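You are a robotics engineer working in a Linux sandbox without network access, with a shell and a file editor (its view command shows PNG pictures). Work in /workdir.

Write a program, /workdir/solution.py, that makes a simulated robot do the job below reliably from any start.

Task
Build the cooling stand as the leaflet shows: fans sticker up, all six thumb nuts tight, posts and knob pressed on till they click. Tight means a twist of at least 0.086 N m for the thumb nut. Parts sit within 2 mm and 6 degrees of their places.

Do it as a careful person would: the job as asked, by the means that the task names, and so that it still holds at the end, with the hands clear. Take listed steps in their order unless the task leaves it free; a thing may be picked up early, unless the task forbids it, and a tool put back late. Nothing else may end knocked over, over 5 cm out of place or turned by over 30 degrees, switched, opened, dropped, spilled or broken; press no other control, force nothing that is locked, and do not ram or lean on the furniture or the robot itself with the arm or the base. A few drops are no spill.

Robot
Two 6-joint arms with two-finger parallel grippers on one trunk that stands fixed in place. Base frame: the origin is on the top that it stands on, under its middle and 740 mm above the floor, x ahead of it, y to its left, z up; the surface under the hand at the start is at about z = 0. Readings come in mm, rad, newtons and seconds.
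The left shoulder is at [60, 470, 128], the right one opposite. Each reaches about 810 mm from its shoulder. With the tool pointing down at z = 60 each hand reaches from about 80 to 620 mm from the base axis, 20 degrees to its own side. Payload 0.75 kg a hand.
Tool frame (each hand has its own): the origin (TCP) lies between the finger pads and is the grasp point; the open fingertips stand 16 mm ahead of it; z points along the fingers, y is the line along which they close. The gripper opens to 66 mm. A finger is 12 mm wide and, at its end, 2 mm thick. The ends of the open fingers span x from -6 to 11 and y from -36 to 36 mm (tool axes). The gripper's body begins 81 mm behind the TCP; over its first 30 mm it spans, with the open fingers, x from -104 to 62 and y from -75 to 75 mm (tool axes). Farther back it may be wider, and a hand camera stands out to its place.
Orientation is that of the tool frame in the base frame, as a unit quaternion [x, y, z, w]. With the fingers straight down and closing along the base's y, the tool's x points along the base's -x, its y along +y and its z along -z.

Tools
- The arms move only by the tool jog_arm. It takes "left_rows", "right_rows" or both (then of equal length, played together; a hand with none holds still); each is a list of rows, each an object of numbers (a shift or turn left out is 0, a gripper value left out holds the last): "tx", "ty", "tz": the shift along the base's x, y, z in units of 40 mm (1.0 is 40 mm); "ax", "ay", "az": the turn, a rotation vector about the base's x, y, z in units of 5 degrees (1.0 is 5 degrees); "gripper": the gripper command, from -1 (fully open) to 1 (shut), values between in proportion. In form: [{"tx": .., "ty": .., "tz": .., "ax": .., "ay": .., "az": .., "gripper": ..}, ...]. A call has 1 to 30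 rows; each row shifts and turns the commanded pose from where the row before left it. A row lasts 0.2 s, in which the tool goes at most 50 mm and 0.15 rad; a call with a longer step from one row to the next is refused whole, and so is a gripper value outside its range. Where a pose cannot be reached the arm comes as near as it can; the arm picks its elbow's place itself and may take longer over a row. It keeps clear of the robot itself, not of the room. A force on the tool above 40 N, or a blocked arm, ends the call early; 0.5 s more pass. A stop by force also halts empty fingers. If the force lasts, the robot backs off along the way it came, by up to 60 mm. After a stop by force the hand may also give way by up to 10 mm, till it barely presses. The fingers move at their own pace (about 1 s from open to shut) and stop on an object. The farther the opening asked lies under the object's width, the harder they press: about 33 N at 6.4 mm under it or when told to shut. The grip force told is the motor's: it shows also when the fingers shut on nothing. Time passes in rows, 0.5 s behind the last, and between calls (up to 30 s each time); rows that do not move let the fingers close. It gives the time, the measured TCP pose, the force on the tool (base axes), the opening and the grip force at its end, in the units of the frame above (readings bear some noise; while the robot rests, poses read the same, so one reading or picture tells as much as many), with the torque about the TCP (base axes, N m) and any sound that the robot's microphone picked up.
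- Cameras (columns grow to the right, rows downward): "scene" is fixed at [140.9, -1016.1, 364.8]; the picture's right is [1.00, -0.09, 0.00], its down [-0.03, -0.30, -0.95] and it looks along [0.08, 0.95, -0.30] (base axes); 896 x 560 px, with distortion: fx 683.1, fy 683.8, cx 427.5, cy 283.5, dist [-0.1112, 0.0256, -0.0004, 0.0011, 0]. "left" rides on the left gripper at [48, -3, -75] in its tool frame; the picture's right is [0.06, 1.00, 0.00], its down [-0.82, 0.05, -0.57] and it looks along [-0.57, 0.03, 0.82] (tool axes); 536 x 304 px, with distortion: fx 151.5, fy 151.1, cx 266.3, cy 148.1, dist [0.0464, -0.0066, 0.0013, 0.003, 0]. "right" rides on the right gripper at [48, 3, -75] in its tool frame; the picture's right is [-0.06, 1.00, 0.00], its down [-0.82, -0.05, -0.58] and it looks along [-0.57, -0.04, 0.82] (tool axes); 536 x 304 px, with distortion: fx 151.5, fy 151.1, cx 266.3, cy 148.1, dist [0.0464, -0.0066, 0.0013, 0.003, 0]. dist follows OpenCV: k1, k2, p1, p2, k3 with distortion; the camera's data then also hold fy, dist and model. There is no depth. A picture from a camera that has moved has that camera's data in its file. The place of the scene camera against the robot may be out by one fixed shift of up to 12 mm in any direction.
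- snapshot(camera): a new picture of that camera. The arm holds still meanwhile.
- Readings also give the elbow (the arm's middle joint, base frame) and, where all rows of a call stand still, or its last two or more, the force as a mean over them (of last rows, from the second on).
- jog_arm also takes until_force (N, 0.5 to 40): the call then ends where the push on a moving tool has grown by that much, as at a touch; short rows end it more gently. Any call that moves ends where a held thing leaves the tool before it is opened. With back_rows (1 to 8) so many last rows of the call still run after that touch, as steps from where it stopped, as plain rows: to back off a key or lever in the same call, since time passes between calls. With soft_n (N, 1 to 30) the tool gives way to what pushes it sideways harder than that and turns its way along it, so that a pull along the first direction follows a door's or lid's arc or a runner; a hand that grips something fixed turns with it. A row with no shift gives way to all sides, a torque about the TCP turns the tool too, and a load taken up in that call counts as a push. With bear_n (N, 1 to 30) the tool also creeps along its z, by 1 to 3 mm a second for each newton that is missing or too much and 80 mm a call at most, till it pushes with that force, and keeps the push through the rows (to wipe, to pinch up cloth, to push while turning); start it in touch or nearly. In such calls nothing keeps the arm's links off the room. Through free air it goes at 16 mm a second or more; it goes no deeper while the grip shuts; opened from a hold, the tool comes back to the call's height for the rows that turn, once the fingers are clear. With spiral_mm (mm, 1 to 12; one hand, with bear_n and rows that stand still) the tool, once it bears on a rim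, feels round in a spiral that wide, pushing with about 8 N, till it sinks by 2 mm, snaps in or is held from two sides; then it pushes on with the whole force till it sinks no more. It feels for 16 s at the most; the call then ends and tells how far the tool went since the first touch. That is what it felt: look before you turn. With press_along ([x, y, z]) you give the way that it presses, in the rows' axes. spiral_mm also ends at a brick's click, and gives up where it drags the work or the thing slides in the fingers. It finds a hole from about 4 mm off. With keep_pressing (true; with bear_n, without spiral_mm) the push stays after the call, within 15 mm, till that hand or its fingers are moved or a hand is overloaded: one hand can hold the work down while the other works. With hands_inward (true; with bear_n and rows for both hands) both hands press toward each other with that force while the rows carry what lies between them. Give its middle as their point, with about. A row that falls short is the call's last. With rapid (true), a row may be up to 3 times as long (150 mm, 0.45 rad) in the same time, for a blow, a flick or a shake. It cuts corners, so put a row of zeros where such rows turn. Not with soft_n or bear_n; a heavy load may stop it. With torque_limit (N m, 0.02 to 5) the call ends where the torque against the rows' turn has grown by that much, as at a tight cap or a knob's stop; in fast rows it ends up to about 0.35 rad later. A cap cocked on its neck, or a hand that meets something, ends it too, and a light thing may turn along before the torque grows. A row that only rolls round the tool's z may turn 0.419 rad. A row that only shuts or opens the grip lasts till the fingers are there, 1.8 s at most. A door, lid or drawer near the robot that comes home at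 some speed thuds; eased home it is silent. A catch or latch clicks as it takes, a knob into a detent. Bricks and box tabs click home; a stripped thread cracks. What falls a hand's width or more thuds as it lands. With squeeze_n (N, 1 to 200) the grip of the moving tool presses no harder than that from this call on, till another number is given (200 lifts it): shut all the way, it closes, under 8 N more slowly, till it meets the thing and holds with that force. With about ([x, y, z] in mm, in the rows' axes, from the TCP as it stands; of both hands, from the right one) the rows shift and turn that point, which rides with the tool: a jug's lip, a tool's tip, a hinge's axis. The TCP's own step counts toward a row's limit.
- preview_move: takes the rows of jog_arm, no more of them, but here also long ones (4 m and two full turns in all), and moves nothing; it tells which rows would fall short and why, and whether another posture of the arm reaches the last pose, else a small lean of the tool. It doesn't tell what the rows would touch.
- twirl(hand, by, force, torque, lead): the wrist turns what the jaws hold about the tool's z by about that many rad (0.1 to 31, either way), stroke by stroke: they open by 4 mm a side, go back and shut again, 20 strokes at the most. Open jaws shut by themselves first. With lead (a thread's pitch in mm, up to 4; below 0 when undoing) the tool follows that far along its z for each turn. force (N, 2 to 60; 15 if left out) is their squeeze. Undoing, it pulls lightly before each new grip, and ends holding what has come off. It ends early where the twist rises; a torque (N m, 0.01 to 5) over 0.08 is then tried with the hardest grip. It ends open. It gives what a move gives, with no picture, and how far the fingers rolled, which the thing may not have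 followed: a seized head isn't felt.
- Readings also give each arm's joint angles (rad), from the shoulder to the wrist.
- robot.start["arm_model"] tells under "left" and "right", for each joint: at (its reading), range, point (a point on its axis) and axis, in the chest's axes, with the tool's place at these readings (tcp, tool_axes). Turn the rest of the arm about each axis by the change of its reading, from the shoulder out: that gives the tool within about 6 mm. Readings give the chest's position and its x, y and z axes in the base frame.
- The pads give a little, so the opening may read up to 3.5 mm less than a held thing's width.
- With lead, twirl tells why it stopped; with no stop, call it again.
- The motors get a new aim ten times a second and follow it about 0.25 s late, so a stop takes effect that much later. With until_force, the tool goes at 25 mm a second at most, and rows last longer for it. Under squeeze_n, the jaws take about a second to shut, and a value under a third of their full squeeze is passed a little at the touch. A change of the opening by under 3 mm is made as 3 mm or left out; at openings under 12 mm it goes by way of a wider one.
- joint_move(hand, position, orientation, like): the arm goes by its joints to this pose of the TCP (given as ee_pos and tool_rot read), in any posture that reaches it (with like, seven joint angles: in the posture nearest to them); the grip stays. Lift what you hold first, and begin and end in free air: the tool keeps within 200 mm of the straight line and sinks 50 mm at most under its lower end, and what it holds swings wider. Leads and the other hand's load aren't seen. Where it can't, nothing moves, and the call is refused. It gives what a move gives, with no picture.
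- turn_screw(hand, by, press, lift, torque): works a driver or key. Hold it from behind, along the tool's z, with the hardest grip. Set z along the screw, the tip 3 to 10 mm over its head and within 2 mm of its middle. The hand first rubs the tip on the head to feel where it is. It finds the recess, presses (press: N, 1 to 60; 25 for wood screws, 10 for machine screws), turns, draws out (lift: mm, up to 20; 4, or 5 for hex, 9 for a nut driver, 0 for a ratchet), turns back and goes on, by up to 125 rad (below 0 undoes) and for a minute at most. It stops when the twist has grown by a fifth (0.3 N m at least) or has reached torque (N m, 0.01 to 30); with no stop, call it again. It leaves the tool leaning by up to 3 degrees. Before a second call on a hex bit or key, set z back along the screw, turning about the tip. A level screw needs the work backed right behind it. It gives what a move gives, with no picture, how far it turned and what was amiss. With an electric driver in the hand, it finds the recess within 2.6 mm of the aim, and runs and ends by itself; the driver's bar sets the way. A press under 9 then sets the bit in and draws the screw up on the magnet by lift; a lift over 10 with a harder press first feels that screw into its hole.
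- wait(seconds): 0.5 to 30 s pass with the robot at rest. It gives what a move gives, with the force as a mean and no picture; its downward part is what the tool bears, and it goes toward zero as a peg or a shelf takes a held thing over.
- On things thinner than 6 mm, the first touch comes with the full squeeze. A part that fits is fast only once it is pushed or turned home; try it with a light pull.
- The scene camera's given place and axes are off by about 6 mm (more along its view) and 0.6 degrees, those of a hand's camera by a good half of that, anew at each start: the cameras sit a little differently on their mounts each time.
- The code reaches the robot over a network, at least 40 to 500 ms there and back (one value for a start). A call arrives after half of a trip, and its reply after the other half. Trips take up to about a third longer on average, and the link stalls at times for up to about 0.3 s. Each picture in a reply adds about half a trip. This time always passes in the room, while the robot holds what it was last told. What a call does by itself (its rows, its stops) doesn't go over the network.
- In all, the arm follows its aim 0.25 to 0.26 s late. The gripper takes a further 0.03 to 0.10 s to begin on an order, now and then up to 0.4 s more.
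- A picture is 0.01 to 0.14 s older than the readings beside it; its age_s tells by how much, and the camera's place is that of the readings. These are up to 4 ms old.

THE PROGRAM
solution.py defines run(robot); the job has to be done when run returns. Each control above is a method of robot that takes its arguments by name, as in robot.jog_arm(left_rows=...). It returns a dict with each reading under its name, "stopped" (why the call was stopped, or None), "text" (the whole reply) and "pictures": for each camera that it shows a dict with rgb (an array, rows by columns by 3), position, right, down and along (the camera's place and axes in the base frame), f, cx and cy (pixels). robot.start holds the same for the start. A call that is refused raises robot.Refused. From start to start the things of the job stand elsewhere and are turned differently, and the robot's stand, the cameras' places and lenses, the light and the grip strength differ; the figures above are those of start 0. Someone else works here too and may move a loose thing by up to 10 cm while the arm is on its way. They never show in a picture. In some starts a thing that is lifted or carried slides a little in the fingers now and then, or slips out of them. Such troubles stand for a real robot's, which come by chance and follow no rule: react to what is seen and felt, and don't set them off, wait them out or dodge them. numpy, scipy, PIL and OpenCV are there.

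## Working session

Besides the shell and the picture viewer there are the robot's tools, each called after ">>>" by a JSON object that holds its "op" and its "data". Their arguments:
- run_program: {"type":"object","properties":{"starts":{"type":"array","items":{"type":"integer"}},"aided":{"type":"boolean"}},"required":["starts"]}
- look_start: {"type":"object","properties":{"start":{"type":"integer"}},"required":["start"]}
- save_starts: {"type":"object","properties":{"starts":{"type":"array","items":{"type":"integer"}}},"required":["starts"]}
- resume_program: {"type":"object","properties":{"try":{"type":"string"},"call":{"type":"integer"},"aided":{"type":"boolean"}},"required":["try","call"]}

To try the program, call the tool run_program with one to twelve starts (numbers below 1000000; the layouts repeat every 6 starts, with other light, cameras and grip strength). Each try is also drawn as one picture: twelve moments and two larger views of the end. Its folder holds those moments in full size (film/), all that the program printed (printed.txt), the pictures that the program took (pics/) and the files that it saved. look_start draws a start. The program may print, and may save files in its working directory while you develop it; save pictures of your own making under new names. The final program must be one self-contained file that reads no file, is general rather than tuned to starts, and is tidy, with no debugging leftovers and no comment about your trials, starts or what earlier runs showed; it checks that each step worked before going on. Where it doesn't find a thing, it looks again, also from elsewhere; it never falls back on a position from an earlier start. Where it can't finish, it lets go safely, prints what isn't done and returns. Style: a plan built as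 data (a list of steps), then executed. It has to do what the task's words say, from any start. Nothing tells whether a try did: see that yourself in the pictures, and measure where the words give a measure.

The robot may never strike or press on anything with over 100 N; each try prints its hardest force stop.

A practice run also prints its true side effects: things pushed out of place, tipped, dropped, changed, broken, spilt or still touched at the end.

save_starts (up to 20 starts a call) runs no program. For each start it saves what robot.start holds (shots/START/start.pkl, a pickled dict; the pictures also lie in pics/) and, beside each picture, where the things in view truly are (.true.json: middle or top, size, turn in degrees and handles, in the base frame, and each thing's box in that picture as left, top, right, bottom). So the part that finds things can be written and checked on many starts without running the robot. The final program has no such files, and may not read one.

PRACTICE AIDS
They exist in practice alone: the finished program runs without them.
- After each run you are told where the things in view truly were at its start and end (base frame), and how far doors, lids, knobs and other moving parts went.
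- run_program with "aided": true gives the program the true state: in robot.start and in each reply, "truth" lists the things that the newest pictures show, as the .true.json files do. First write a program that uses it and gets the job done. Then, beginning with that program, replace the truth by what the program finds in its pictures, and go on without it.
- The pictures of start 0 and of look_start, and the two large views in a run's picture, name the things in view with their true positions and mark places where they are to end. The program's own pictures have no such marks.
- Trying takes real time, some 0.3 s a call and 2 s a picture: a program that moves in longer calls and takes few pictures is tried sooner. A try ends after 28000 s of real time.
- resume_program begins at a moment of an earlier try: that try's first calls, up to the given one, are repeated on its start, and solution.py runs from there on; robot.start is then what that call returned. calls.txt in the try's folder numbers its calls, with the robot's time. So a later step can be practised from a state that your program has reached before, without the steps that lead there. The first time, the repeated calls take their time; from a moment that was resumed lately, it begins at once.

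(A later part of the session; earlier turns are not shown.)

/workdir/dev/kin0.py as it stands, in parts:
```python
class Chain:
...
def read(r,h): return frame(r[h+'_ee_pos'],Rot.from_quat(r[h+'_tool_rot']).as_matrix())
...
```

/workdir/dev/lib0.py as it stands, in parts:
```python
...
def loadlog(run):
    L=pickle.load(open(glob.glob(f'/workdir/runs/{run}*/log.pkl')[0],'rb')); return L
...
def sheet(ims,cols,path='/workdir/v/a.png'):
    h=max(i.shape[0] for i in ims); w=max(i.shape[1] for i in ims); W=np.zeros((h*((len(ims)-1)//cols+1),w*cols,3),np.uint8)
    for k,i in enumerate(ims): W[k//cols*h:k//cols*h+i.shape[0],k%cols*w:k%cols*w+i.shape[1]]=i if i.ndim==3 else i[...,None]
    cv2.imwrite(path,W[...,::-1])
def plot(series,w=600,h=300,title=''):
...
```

View /workdir/v/a.png

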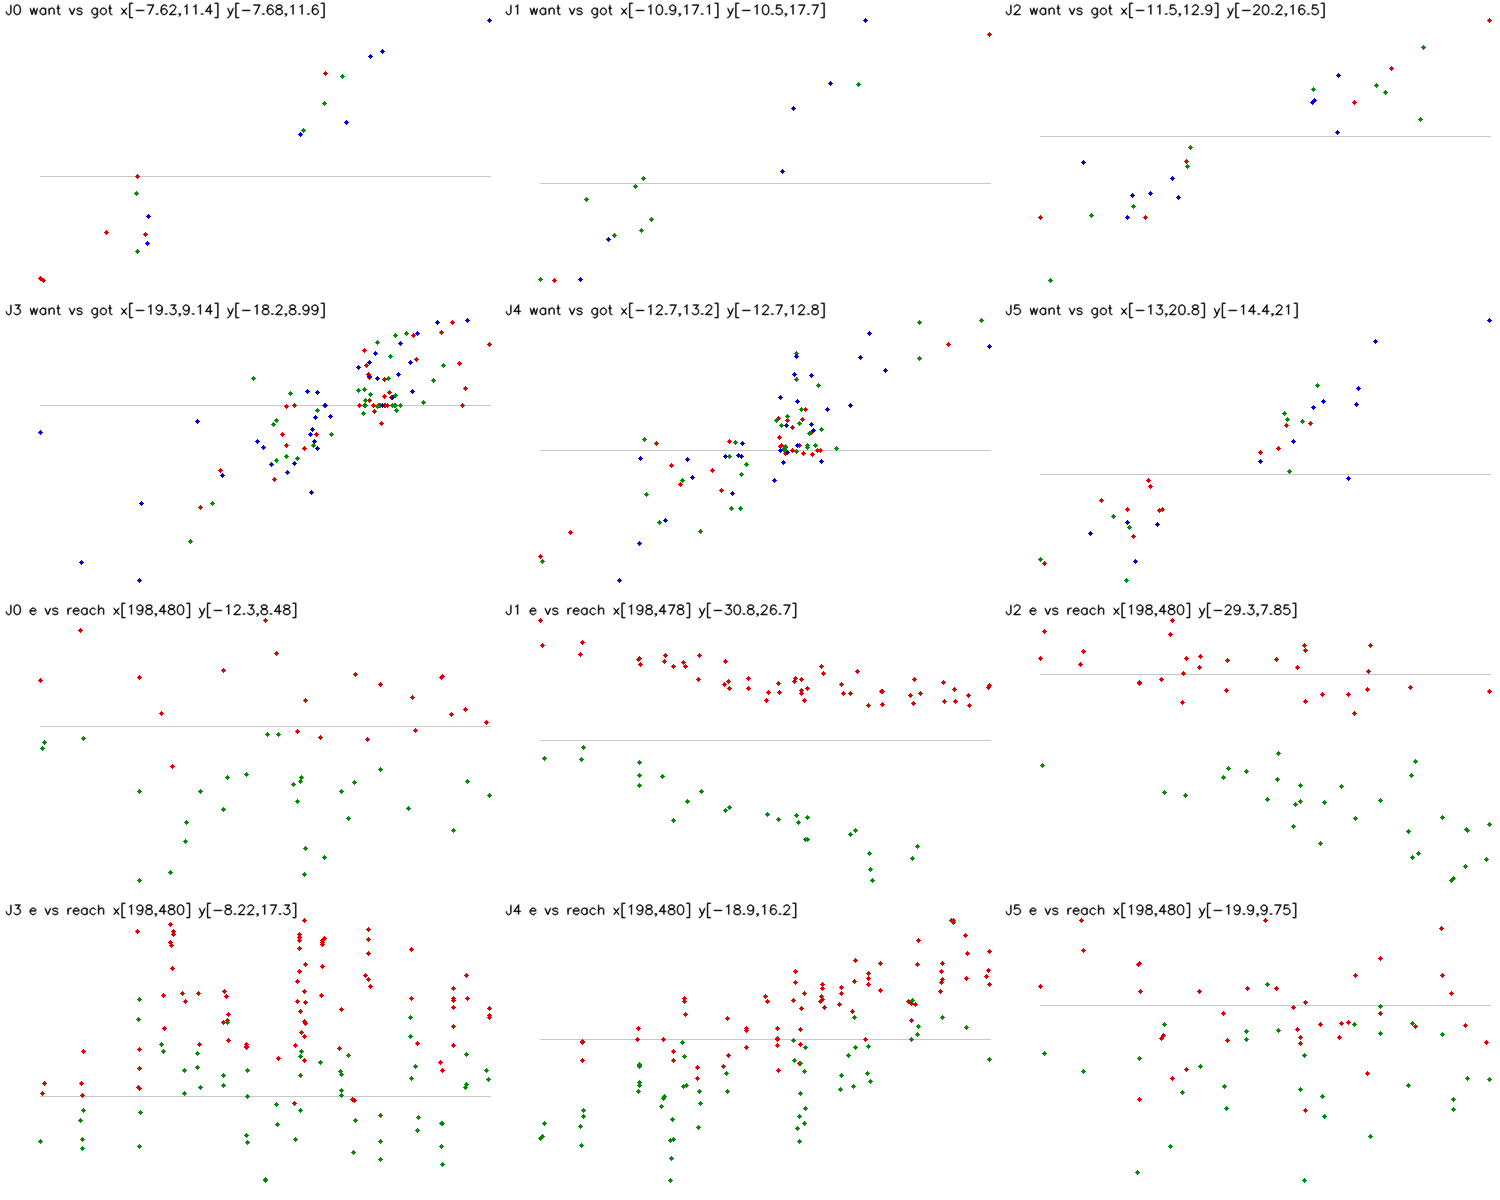

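```bash
cd /workdir/dev; cat > a14.py <<'E'
from lib0 import *
exec(open('kin0.py').read())
rec=pickle.load(open('../runs/007_start3/rec.pkl','rb')); L=loadlog('007_start3'); ch=Chain(L[0][2]['arm_model']['right'],np.array([0,0,128.]))
np.set_printoptions(precision=1,suppress=True,linewidth=220)
for r in rec[60:100]:
    print(r['tag'][0][:2],r['tag'][1],r['hold'],'want',(r['want']-r['q0'])*1e3,'got-want',(r['q1']-r['want'])*1e3,'e',(r['peak']-r['q1'])*1e3)
P=[]
for j in (0,3,4,5): P.append(plot([([i for i,r in enumerate(rec) if r['s'][j]==s],[(r['peak']-r['q1'])[j]*1e3 for r in rec if r['s'][j]==s],0) for s in (1,-1,0)],900,300,f'J{j} e'))
sheet(P,2)
E
python3 a14.py
```

```text
fi 9 1 want [ -7.5   0.    7.6   9.1 -10.9 -12.6] got-want [-0.2 -0.8  1.9 -2.7  3.   0.5] e [-11.7  -2.8   5.8  15.1 -13.6 -16.1]
fi 9 1 want [ 0.   0.   0.   3.1 -6.   0. ] got-want [ 0.4  0.6 -1.4 -3.1  6.7  0.4] e [ -7.8  -4.3  -1.   16.9 -18.9 -12.5]
fi 9 1 want [ 0.   0.   0.   2.5 -4.6  0. ] got-want [-1.2 -1.   0.7  0.3  1.2 -2.3] e [ -6.2  -2.6  -3.   14.8 -16.   -9.9]
fi 9 1 want [ 0.   0.   0.   1.5 -2.2  0. ] got-want [ 0.   1.1 -1.1 -0.9 -1.7 -0.2] e [ -7.4  -4.7  -1.2  15.9 -13.5 -11.9]
fi 9 1 want [0.  0.  0.  0.9 3.4 0. ] got-want [ 0.3 -0.1  0.1 -0.9 -3.4  0.3] e [ -7.7  -3.5  -2.5  16.2  -2.7 -12.4]
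fi 9 1 want [0.  0.  0.  0.  3.3 0. ] got-want [ 0.   0.   0.   0.  -3.3  0. ] e [ -7.4  -3.6  -2.4  11.6  -1.6 -12.1]
si 9 1 want [ 0. 18.  0.  0.  0.  0.] got-want [ 1.  -5.9  2.2 -1.8 -2.4  1.7] e [ -8.4  16.4  -4.5  13.4  -6.  -13.8]
go 10 2 want [-257.4  451.7 -597.8    1.1  138.5 -464.4] got-want [-5.2  4.5 10.9  3.5 -9.  -6.7] e [ -6.6  10.  -22.3   8.1   5.2  -9.1]
fi 10 2 want [  5.2  -4.5 -10.9  -3.5   9.2   6.7] got-want [ 2.2  5.  -9.4  4.8 -0.2  0.4] e [ -0.4 -23.5 -12.4   3.    4.8  -2.4]
fi 10 2 want [ 0.  -5.   9.4 -9.8  0.   0. ] got-want [ 0.3  4.7  3.2 -4.5 -3.8  2.2] e [ -3.9 -26.1  -1.8   7.7   3.9  -8.2]
fi 10 2 want [ 0.   0.   0.   3.8 -1.1  0. ] got-want [ 0.3 -1.1  1.6  3.8 -4.5  0.2] e [ -4.   -7.4 -10.6   9.6   0.1  -6.2]
fi 10 2 want [ 0.   0.   0.  -4.5  2.4  0. ] got-want [ 0.2  0.9 -1.4  2.6  1.6 -1.2] e [-3.9 -9.4 -7.7  1.7  4.9 -4.8]
fi 10 2 want [ 0.  0.  0. -3.  0.  0.] got-want [-1.4 -2.   3.  -2.5 -3.9  2.2] e [ -2.3  -6.5 -12.1   5.9   5.4  -8.2]
fi 10 2 want [ 0.   0.  -6.4  5.6  9.1  0. ] got-want [ 1.9  1.  -3.5 -2.9  3.4  1. ] e [ -5.5  -9.5 -14.3  14.4   2.6  -7. ]
si 10 2 want [ 0. 18.  0.  0.  0.  0.] got-want [-1.7 -1.8  0.5  1.4 -2.3 -2. ] e [-2.   8.2 -8.1  7.3  2.6 -4. ]
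go 11 3 want [-242.6 -128.   164.6    4.8  -53.9 -759.6] got-want [-3.4 -2.5  6.4 13.  -7.1 -7.6] e [ -4.5 -20.   -5.4  -0.4   3.   -2.1]
fi 11 3 want [  3.4   0.   -6.4 -13.    7.2   7.6] got-want [-0.3 -0.4 -1.8 -5.2  0.7  1.5] e [  4.1  -4.7 -20.4  -2.4  10.7   3.5]
fi 11 3 want [0.  0.  0.  5.8 2.1 0. ] got-want [-0.9 -0.1 -0.2  2.9  7.2 -1.7] e [  0.7  -5.  -12.6  -0.3   3.9   2.2]
fi 11 3 want [ 0.   0.   0.  -0.9 -6.9  0. ] got-want [ 0.2 -0.4 -0.4 -0.2  6.2  0.6] e [ -0.5  -4.7 -12.3  -5.5  -6.3  -0.1]
fi 11 3 want [ 0.   0.   0.   0.  -5.5  0. ] got-want [-0.1  0.8 -1.1  0.1 -1.4 -0.1] e [ -0.2  -6.  -11.7  -2.2  -1.    0.6]
fi 11 3 want [0.  0.  0.  0.  3.1 0. ] got-want [-0.9 -1.1  0.9  1.2 -1.1 -1.2] e [  0.6  -4.1 -13.6  -3.2   7.8   1.7]
si 11 3 want [ 0. 18.  0.  0.  0.  0.] got-want [ 0.1 -5.6 -1.1 -0.7 -1.3  0.3] e [ -0.3  15.3 -11.7  -1.4   4.1   0.2]
go 12 1 want [ 506.2 -107.6  125.8   -1.4  -24.6  468.8] got-want [ 1.9  0.1 -0.6 -6.6 -0.7  3.8] e [  2.1 -16.9  -3.8   4.6  -1.    0.3]
fi 12 1 want [ 0.   0.   0.   2.9  1.5 -3.8] got-want [-0.2 -0.5  0.3 -2.1  1.4 -1. ] e [ -1.8  -1.3 -12.5   3.6   6.3  -5.7]
fi 12 1 want [ 0.   0.   0.   2.5 -1.8  0. ] got-want [-0.1  0.5 -1.3 -2.5  2.6 -0.1] e [ -1.9  -2.3 -10.9   5.9  -4.3  -2.5]
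fi 12 1 want [0.  0.  0.  2.7 0.  0. ] got-want [ 0.1  0.2 -0.6 -2.6  0.4  0.1] e [ -2.1  -2.  -11.7   7.3   1.2  -2.6]
fi 12 1 want [0.  0.  0.  2.5 0.  0. ] got-want [-0.4 -0.9  0.8 -1.4 -1.7 -0.8] e [ -1.6  -0.9 -13.1   7.1   3.3  -1.7]
fi 12 1 want [0.  0.  0.  2.3 0.  0. ] got-want [ 1.2 -0.7  0.9 -4.1 -1.2  1.9] e [ -3.2  -1.1 -13.2  10.3   2.8  -4.4]
fi 12 1 want [0.  0.  0.  1.8 0.  0. ] got-want [ 0.1  0.2 -0.6 -1.8  0.4  0.1] e [ -2.1  -2.  -11.7   9.2   1.2  -2.6]
si 12 1 want [ 0. 18.  0.  0.  0.  0.] got-want [-1.2  1.7 -1.4  2.1 -1.2 -1.9] e [ -0.8  11.6 -10.8   2.4   2.9  -0.7]
go 13 2 want [-34.8  -8.7  25.5   4.8 -33.3 709. ] got-want [ 3.5  4.  -7.3 -5.   6.6 13. ] e [ -9.8 -22.    3.4  12.9  -9.3 -11.9]
fi 13 2 want [ -3.5  -4.    7.3   5.   -6.6 -13. ] got-want [ 2.2  0.1 -1.1 -4.6  2.3  1.4] e [-11.8 -21.8   4.2  17.3 -11.3 -19.9]
si 13 2 want [ 0. 18.  0.  0.  0.  0.] got-want [ 0.4 -0.5 -0.9 -1.1  1.5  2.8] e [ -6.9   8.8  -3.8  12.7  -7.4 -18.5]
go 14 3 want [-325.   292.8 -496.5    5.5  184.8 -735.1] got-want [ -6.4   0.8   9.1   5.5 -13.1 -11. ] e [ -4.4   7.8 -22.2   9.6  11.7  -8.3]
fi 14 3 want [ 6.4  0.  -9.1 -5.6 13.2 11. ] got-want [ 2.5  0.8  5.5  1.9 -3.   0.7] e [  1.3  -8.1 -27.3   0.8  14.1  -2.3]
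fi 14 3 want [ 0.   0.  -5.5 -7.8  2.9  0. ] got-want [ 0.5 -0.1 -2.6  0.5  4.4 -0. ] e [ -2.2  -7.2 -22.1   1.2   8.3  -5.5]
fi 14 3 want [ 0.   0.   0.  -1.8 -1.1  0. ] got-want [ 0.1  0.2 -0.7 -2.7  0.5 -1. ] e [ -1.8  -7.5 -14.5   4.2   1.6  -4.5]
fi 14 3 want [0.  0.  0.  2.3 0.  0. ] got-want [ 1.1 -0.1  0.2 -2.3 -0.1  1.1] e [ -2.8  -7.2 -15.4  11.9   6.4  -6.6]
si 14 3 want [ 0. 18.  0.  0.  0.  0.] got-want [-0.4 -2.2  1.9  3.1  0.5 -1. ] e [ -1.3  10.  -17.2   3.6   5.9  -4.5]
go 15 1 want [-207.8 -879.5 1023.9    6.5 -164.6 -463.5] got-want [ -4.5 -17.1 -12.9   9.1  13.2  -3.6] e [ -1.3  -4.    6.2   1.2 -11.3  -5.5]
```

View /workdir/v/a.png

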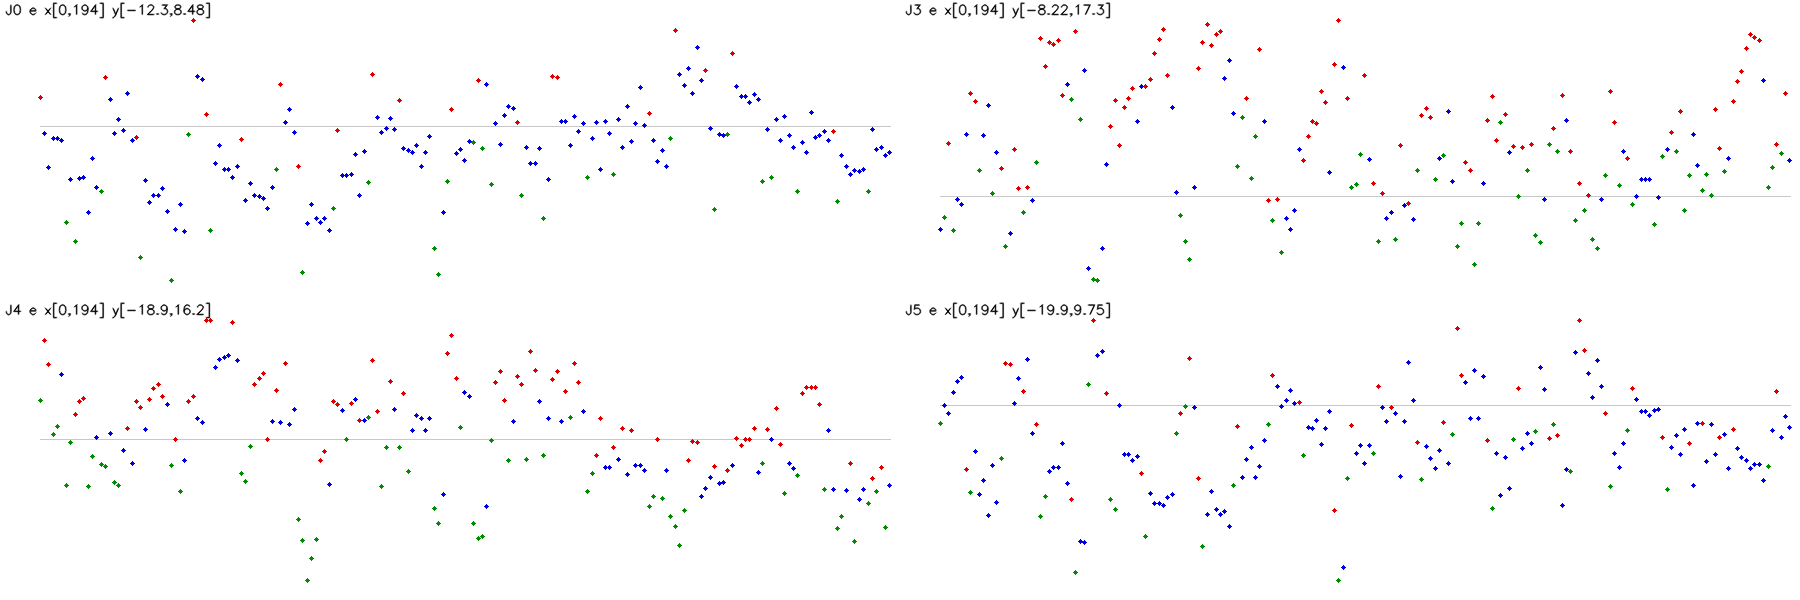

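```bash
cd /workdir/dev
cat > a15.py <<'E'
from lib0 import *
ims=[]
for s in (0,1,4):
    out,B,st=pickle.load(open(f'cal{s}.pkl','rb'))
    A=np.array([o['rgb'] for o in out[56:]]); m=np.percentile(A,70,axis=0)
    m=(255*(m/255)**.6).astype(np.uint8)
    ims.append(cv2.resize(m[95:185,178:368],None,fx=8,fy=8,interpolation=cv2.INTER_CUBIC))
sheet(ims[:2],1)
E
python3 a15.py
```

```text
(no output)
```

View /workdir/v/a.png

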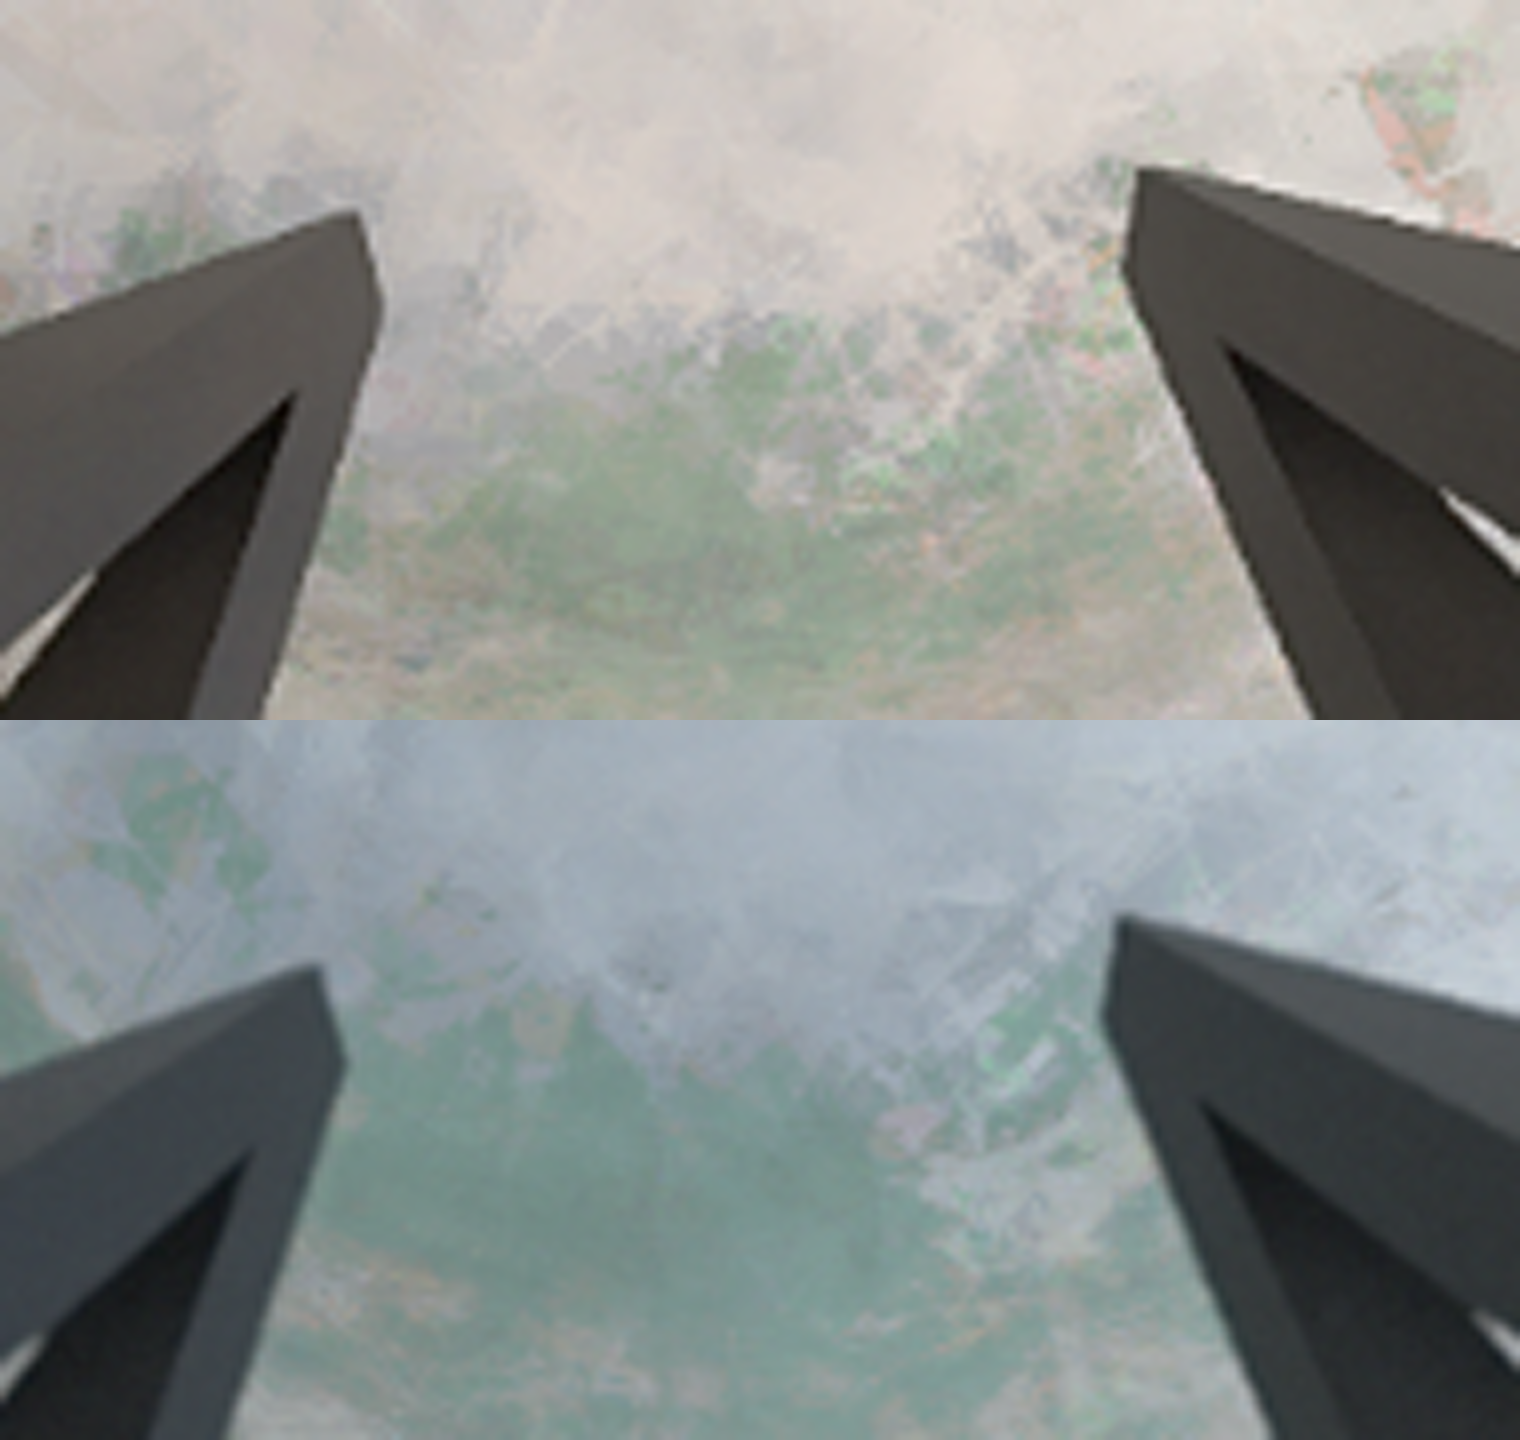

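```bash
cd /workdir; ls; ls dev runs; cat dev/mk.sh
```

```text
dev
pics
runs
shots
solution.py
start0
v
dev:
a1.py
a10.pkl
a10.py
a11.py
a12.py
a13.py
a14.py
a15.py
a2.pkl
a2.py
a3.py
a4.py
a5.py
a6.py
a7.py
a8.py
a9.py
cal0.pkl
cal1.pkl
cal4.pkl
e1.py
e2.py
e3.py
kin0.py
lib0.py
mk.sh
rig0.py

runs:
002_start0
003_start0
004_start0
005_start0
005_start1
005_start4
006_start2
006_start3
007_start3
#!/bin/sh
cd /workdir/dev; cat lib0.py kin0.py rig0.py "$@" > ../solution.py
```

```bash
cd /workdir; cat dev/lib0.py dev/kin0.py dev/rig0.py
```

```text
import numpy as np, cv2, json, pickle, glob
from scipy.spatial.transform import Rotation as Rot
np.set_printoptions(precision=3,suppress=True,linewidth=200)
def frame(p=(0,0,0),R=None):
    T=np.eye(4); T[:3,3]=p
    if R is not None: T[:3,:3]=R
    return T
def rz(a):
    c,s=np.cos(a),np.sin(a); return np.array([[c,-s,0],[s,c,0],[0,0,1.]])
def inv(T):
    return frame(-T[:3,:3].T@T[:3,3],T[:3,:3].T)
def apply(T,P): return np.asarray(P,float)@T[:3,:3].T+T[:3,3]
def twist(x): return frame(x[:3],Rot.from_rotvec(x[3:]).as_matrix())
def untwist(T): return np.r_[T[:3,3],Rot.from_matrix(T[:3,:3]).as_rotvec()]
def show(T):
    x=untwist(T); return np.r_[x[:3],np.degrees(x[3:])]
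class Pic:
    def __init__(s,p):
        s.rgb=np.asarray(p['rgb']); s.f=np.array([p['f'],p.get('fy',p['f'])]); s.c=np.array([p['cx'],p['cy']]); s.dist=np.array(p.get('dist',[0]*5),float)
        R=np.c_[p['right'],p['down'],p['along']]; s.T=frame(p['position'],Rot.from_matrix(R).as_matrix())
        s.img=s.rgb.astype(np.float32); s.gray=s.img.mean(2)
    def project(s,X):
        X=np.asarray(X,float); z=np.maximum(X[...,2],1e-3); x=X[...,0]/z; y=X[...,1]/z
        k1,k2,p1,p2,k3=s.dist; r2=np.minimum(x*x+y*y,5.5); k=1+r2*(k1+r2*(k2+r2*k3))
        return np.stack([x*k+2*p1*x*y+p2*(r2+2*x*x),y*k+p1*(r2+2*y*y)+2*p2*x*y],-1)*s.f+s.c
    def ray(s,uv):
        uv=np.asarray(uv,float); d=(uv-s.c)/s.f; x=d.copy()
        for _ in range(12):
            X=np.concatenate([x,np.ones(x.shape[:-1]+(1,))],-1); x=x+(uv-s.project(X))/s.f
        return np.concatenate([x,np.ones(x.shape[:-1]+(1,))],-1)
def sample(img,uv):
    uv=uv.astype(np.float32); return cv2.remap(img,uv[...,0],uv[...,1],cv2.INTER_CUBIC,borderMode=cv2.BORDER_CONSTANT)
def rectify(pic,T,x0,x1,y0,y1,res,z=0):
    xs=np.arange(x0,x1,res); ys=np.arange(y1,y0,-res); X,Y=np.meshgrid(xs,ys)
    return sample(pic.rgb,pic.project(apply(T,np.stack([X,Y,np.full_like(X,z)],-1))))
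def loadlog(run):
    L=pickle.load(open(glob.glob(f'/workdir/runs/{run}*/log.pkl')[0],'rb')); return L
def circle(cx,cy,z,r,n,sign=1):
    a=(np.arange(n)+.5)*2*np.pi/n; N=np.c_[np.cos(a),np.sin(a),np.zeros(n)]
    return np.c_[np.array([cx,cy,z])+r*N, sign*N]
def rounded(hx,hy,z,r,step,nc=3):
    out=[]
    for k in range(4):
        a,b=(hx,hy) if k%2==0 else (hy,hx); n=max(2,int(1.7*b/step)); t=((np.arange(n)+.5)/n*2-1)*(b-r)
        P=np.c_[np.full(n,a),t,np.full(n,z)]; N=np.tile([1.,0,0],(n,1))
        an=(np.arange(nc)+.5)/nc*np.pi/2; Nc=np.c_[np.cos(an),np.sin(an),np.zeros(nc)]
        P=np.r_[P,np.array([a-r,b-r,z])+r*Nc]; N=np.r_[N,Nc]; R=rz(k*np.pi/2)
        out.append(np.c_[P@R.T,N@R.T])
    return np.vstack(out)
def normals(pic,T,M):
    P=M[:,:3]; N=M[:,3:6]; t=np.cross([0,0,1.],N)
    uv=pic.project(apply(T,P)); dt=pic.project(apply(T,P+.1*t))-uv; dn=pic.project(apply(T,P+.1*N))-uv
    n=np.c_[dt[:,1],-dt[:,0]]; n/=np.linalg.norm(n,axis=1)[:,None]+1e-12; n*=np.sign((n*dn).sum(1))[:,None]
    return uv,n
def measure(img,uv,n,reach):
    s=np.arange(-reach-1,reach+1.01,.25); t=np.c_[-n[:,1],n[:,0]]
    v=sum(sample(img,uv[:,None]+s[None,:,None]*n[:,None]+k*t[:,None]) for k in (-.7,0,.7))/3
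    g=(v[:,:-6]+v[:,1:-5]+v[:,2:-4]-v[:,4:-2]-v[:,5:-1]-v[:,6:])/3; sc=s[3:-3]
    pk=(g[:,1:-1]>=g[:,:-2])&(g[:,1:-1]>g[:,2:])
    sco=np.where(pk,g[:,1:-1]*np.exp(-.5*(sc[1:-1]/reach)**2),0); i=sco.argmax(1)+1; r=np.arange(len(i))
    a,b,c=g[r,i-1],g[r,i],g[r,i+1]; d=sc[i]+.25*.5*(a-c)/np.minimum(a-2*b+c,-1e-6)
    st=np.where(sco.max(1)>0,b,0); h,w=img.shape[:2]
    st[(uv[:,0]<3)|(uv[:,0]>w-4)|(uv[:,1]<3)|(uv[:,1]>h-4)]=0
    return np.where(st>0,d,0),st
def fit(pic,T,M,reaches,img=None,thr=8,mask=None):
    img=pic.gray if img is None else img
    for reach in reaches:
        uv,n=normals(pic,T,M); d,st=measure(img,uv,n,reach); ok=(st>thr)&(apply(T,M[:,:3])[:,2]>20)
        if mask is not None:
            ok&=cv2.remap(mask,uv[None,:,0].astype(np.float32),uv[None,:,1].astype(np.float32),cv2.INTER_NEAREST)[0]==0
        q=uv+d[:,None]*n; sig=max(.3,reach/3)
        for it in range(5):
            p0=pic.project(apply(T,M[:,:3])); r=((q-p0)*n).sum(1)
            J=np.stack([((pic.project(apply(T@twist(e*1e-4),M[:,:3]))-p0)*n).sum(1)/1e-4 for e in np.eye(6)],1)
            w=ok/(1+(r/sig)**2)**2
            H=J.T@(J*w[:,None])+np.diag([1e-4]*3+[1]*3); T=T@twist(np.linalg.solve(H,J.T@(w*r)))
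    return T,dict(q=q,n=n,r=r,ok=ok,w=w,H=H,uv=p0)
def draw(pic,info,S=3,crop=None):
    im=cv2.resize(pic.rgb,None,fx=S,fy=S,interpolation=cv2.INTER_CUBIC)
    for p,w in zip(info['uv'],info['w']):
        if np.abs(p).max()<3000: cv2.circle(im,tuple(np.round(((p+.5)*S-.5)*16).astype(int)),16,(0,255,0) if w>.3 else (255,0,0),-1,cv2.LINE_AA,4)
    if crop: im=im[crop[1]*S:crop[3]*S,crop[0]*S:crop[2]*S]
    return im
def sheet(ims,cols,path='/workdir/v/a.png'):
    h=max(i.shape[0] for i in ims); w=max(i.shape[1] for i in ims); W=np.zeros((h*((len(ims)-1)//cols+1),w*cols,3),np.uint8)
    for k,i in enumerate(ims): W[k//cols*h:k//cols*h+i.shape[0],k%cols*w:k%cols*w+i.shape[1]]=i if i.ndim==3 else i[...,None]
    cv2.imwrite(path,W[...,::-1])
def plot(series,w=600,h=300,title=''):
    im=np.full((h,w,3),255,np.uint8); A=np.vstack([np.c_[s[0],s[1]] for s in series]); lo=A.min(0); hi=A.max(0)+1e-9
    f=lambda x,y:(int(40+(x-lo[0])/(hi[0]-lo[0])*(w-50)),int(h-20-(y-lo[1])/(hi[1]-lo[1])*(h-40)))
    cols=[(220,0,0),(0,140,0),(0,0,220),(200,120,0),(150,0,150),(0,150,150)]
    if lo[1]<0<hi[1]: cv2.line(im,f(lo[0],0),f(hi[0],0),(200,200,200))
    for k,s in enumerate(series):
        P=[f(x,y) for x,y in zip(s[0],s[1])]
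        for i,p in enumerate(P):
            cv2.circle(im,p,2,cols[k%6],-1)
            if i and len(s)<3: cv2.line(im,P[i-1],p,cols[k%6],1,cv2.LINE_AA)
    cv2.putText(im,f'{title} x[{lo[0]:.3g},{hi[0]:.3g}] y[{lo[1]:.3g},{hi[1]:.3g}]',(5,14),0,.45,(0,0,0),1,cv2.LINE_AA)
    return im
class Chain:
    def __init__(s,m,chest):
        k=[0,1,3,4,5,6]; s.q0=np.array(m['at'])[k]; s.pt=np.array(m['point'])[k]+chest; ax=np.array(m['axis'])[k]
        s.ax=ax/np.linalg.norm(ax,axis=1)[:,None]; s.lim=np.array(m['range'])[k]
        s.T0=frame(np.array(m['tcp'])+chest,Rot.from_matrix(np.array(m['tool_axes']).T).as_matrix())
    def fk(s,q,jac=False):
        T=np.eye(4); A=[];P=[]
        for i in range(6):
            A.append(T[:3,:3]@s.ax[i]); P.append(apply(T,s.pt[i]))
            R=cv2.Rodrigues(s.ax[i]*(q[i]-s.q0[i]))[0]; T=T@frame(s.pt[i]-R@s.pt[i],R)
        T=T@s.T0
        if not jac: return T
        A=np.array(A); return T,np.r_[np.cross(A,T[:3,3]-np.array(P)).T,A.T]
    def ik(s,T,q):
        q=np.array(q,float)
        for _ in range(40):
            F,J=s.fk(q,True); e=np.r_[T[:3,3]-F[:3,3],Rot.from_matrix(T[:3,:3]@F[:3,:3].T).as_rotvec()]
            d=np.linalg.solve(J,e); q+=d*min(1,.4/(np.abs(d).max()+1e-12))
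            if np.abs(d).max()<1e-7: break
        return q
def read(r,h): return frame(r[h+'_ee_pos'],Rot.from_quat(r[h+'_tool_rot']).as_matrix())
def joints(r,h): return np.array(r[h+'_joint angles'])[[0,1,3,4,5,6]]
def down(p,yaw=0,pitch=0,roll=0): return frame(p,rz(np.radians(yaw))@Rot.from_euler('yx',[pitch,roll],degrees=True).as_matrix()@np.diag([-1.,1,-1]))
class Rig:
    def __init__(s,robot):
        s.robot=robot; s.r=robot.start; s.log=[]
        s.ch={h:Chain(robot.start['arm_model'][h],np.array([0,0,128.])) for h in ('left','right')}
        s.cmd={h:s.ch[h].T0.copy() for h in s.ch}; s.qc={h:s.ch[h].q0.copy() for h in s.ch}
        s.log.append(('start',{},robot.start,None))
    def call(s,name,tag=None,**k):
        r=getattr(s.robot,name)(**k)
        if name!='snapshot': s.r=r
        s.log.append((name,k,r,dict(tag=tag,qc={h:v.copy() for h,v in s.qc.items()})))
        if r['stopped']: print('STOP',r['stopped'])
        return r
    def path(s,h,qs,g=None,tag=None,**k):
        rows=[]
        for q in qs:
            T=s.ch[h].fk(q); C=s.cmd[h]
            v=np.r_[(T[:3,3]-C[:3,3])/40,np.degrees(Rot.from_matrix(T[:3,:3]@C[:3,:3].T).as_rotvec())/5]
            row=dict(zip(('tx','ty','tz','ax','ay','az'),map(float,v)))
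            if g is not None: row['gripper']=g
            rows.append(row); s.cmd[h]=T; s.qc[h]=np.array(q)
        for i in range(0,len(rows),30): r=s.call('jog_arm',tag,**{h+'_rows':rows[i:i+30]},**k)
        return r
    def goto(s,h,T,g=None,tag=None,step=30,**k):
        C=s.cmd[h]; d=T[:3,3]-C[:3,3]; w=Rot.from_matrix(T[:3,:3]@C[:3,:3].T).as_rotvec()
        n=int(max(1,np.ceil(np.linalg.norm(d)/step),np.ceil(np.linalg.norm(w)/.12))); qs=[]; q=s.qc[h]
        for i in range(1,n+1):
            q=s.ch[h].ik(frame(C[:3,3]+d*i/n,Rot.from_rotvec(w*i/n).as_matrix()@C[:3,:3]),q); qs.append(q)
        return s.path(h,qs,g,tag,**k)
    def snap(s,c,tag=None): return s.call('snapshot',tag,camera=c)
    def save(s): pickle.dump(s.log,open('log.pkl','wb'))
```

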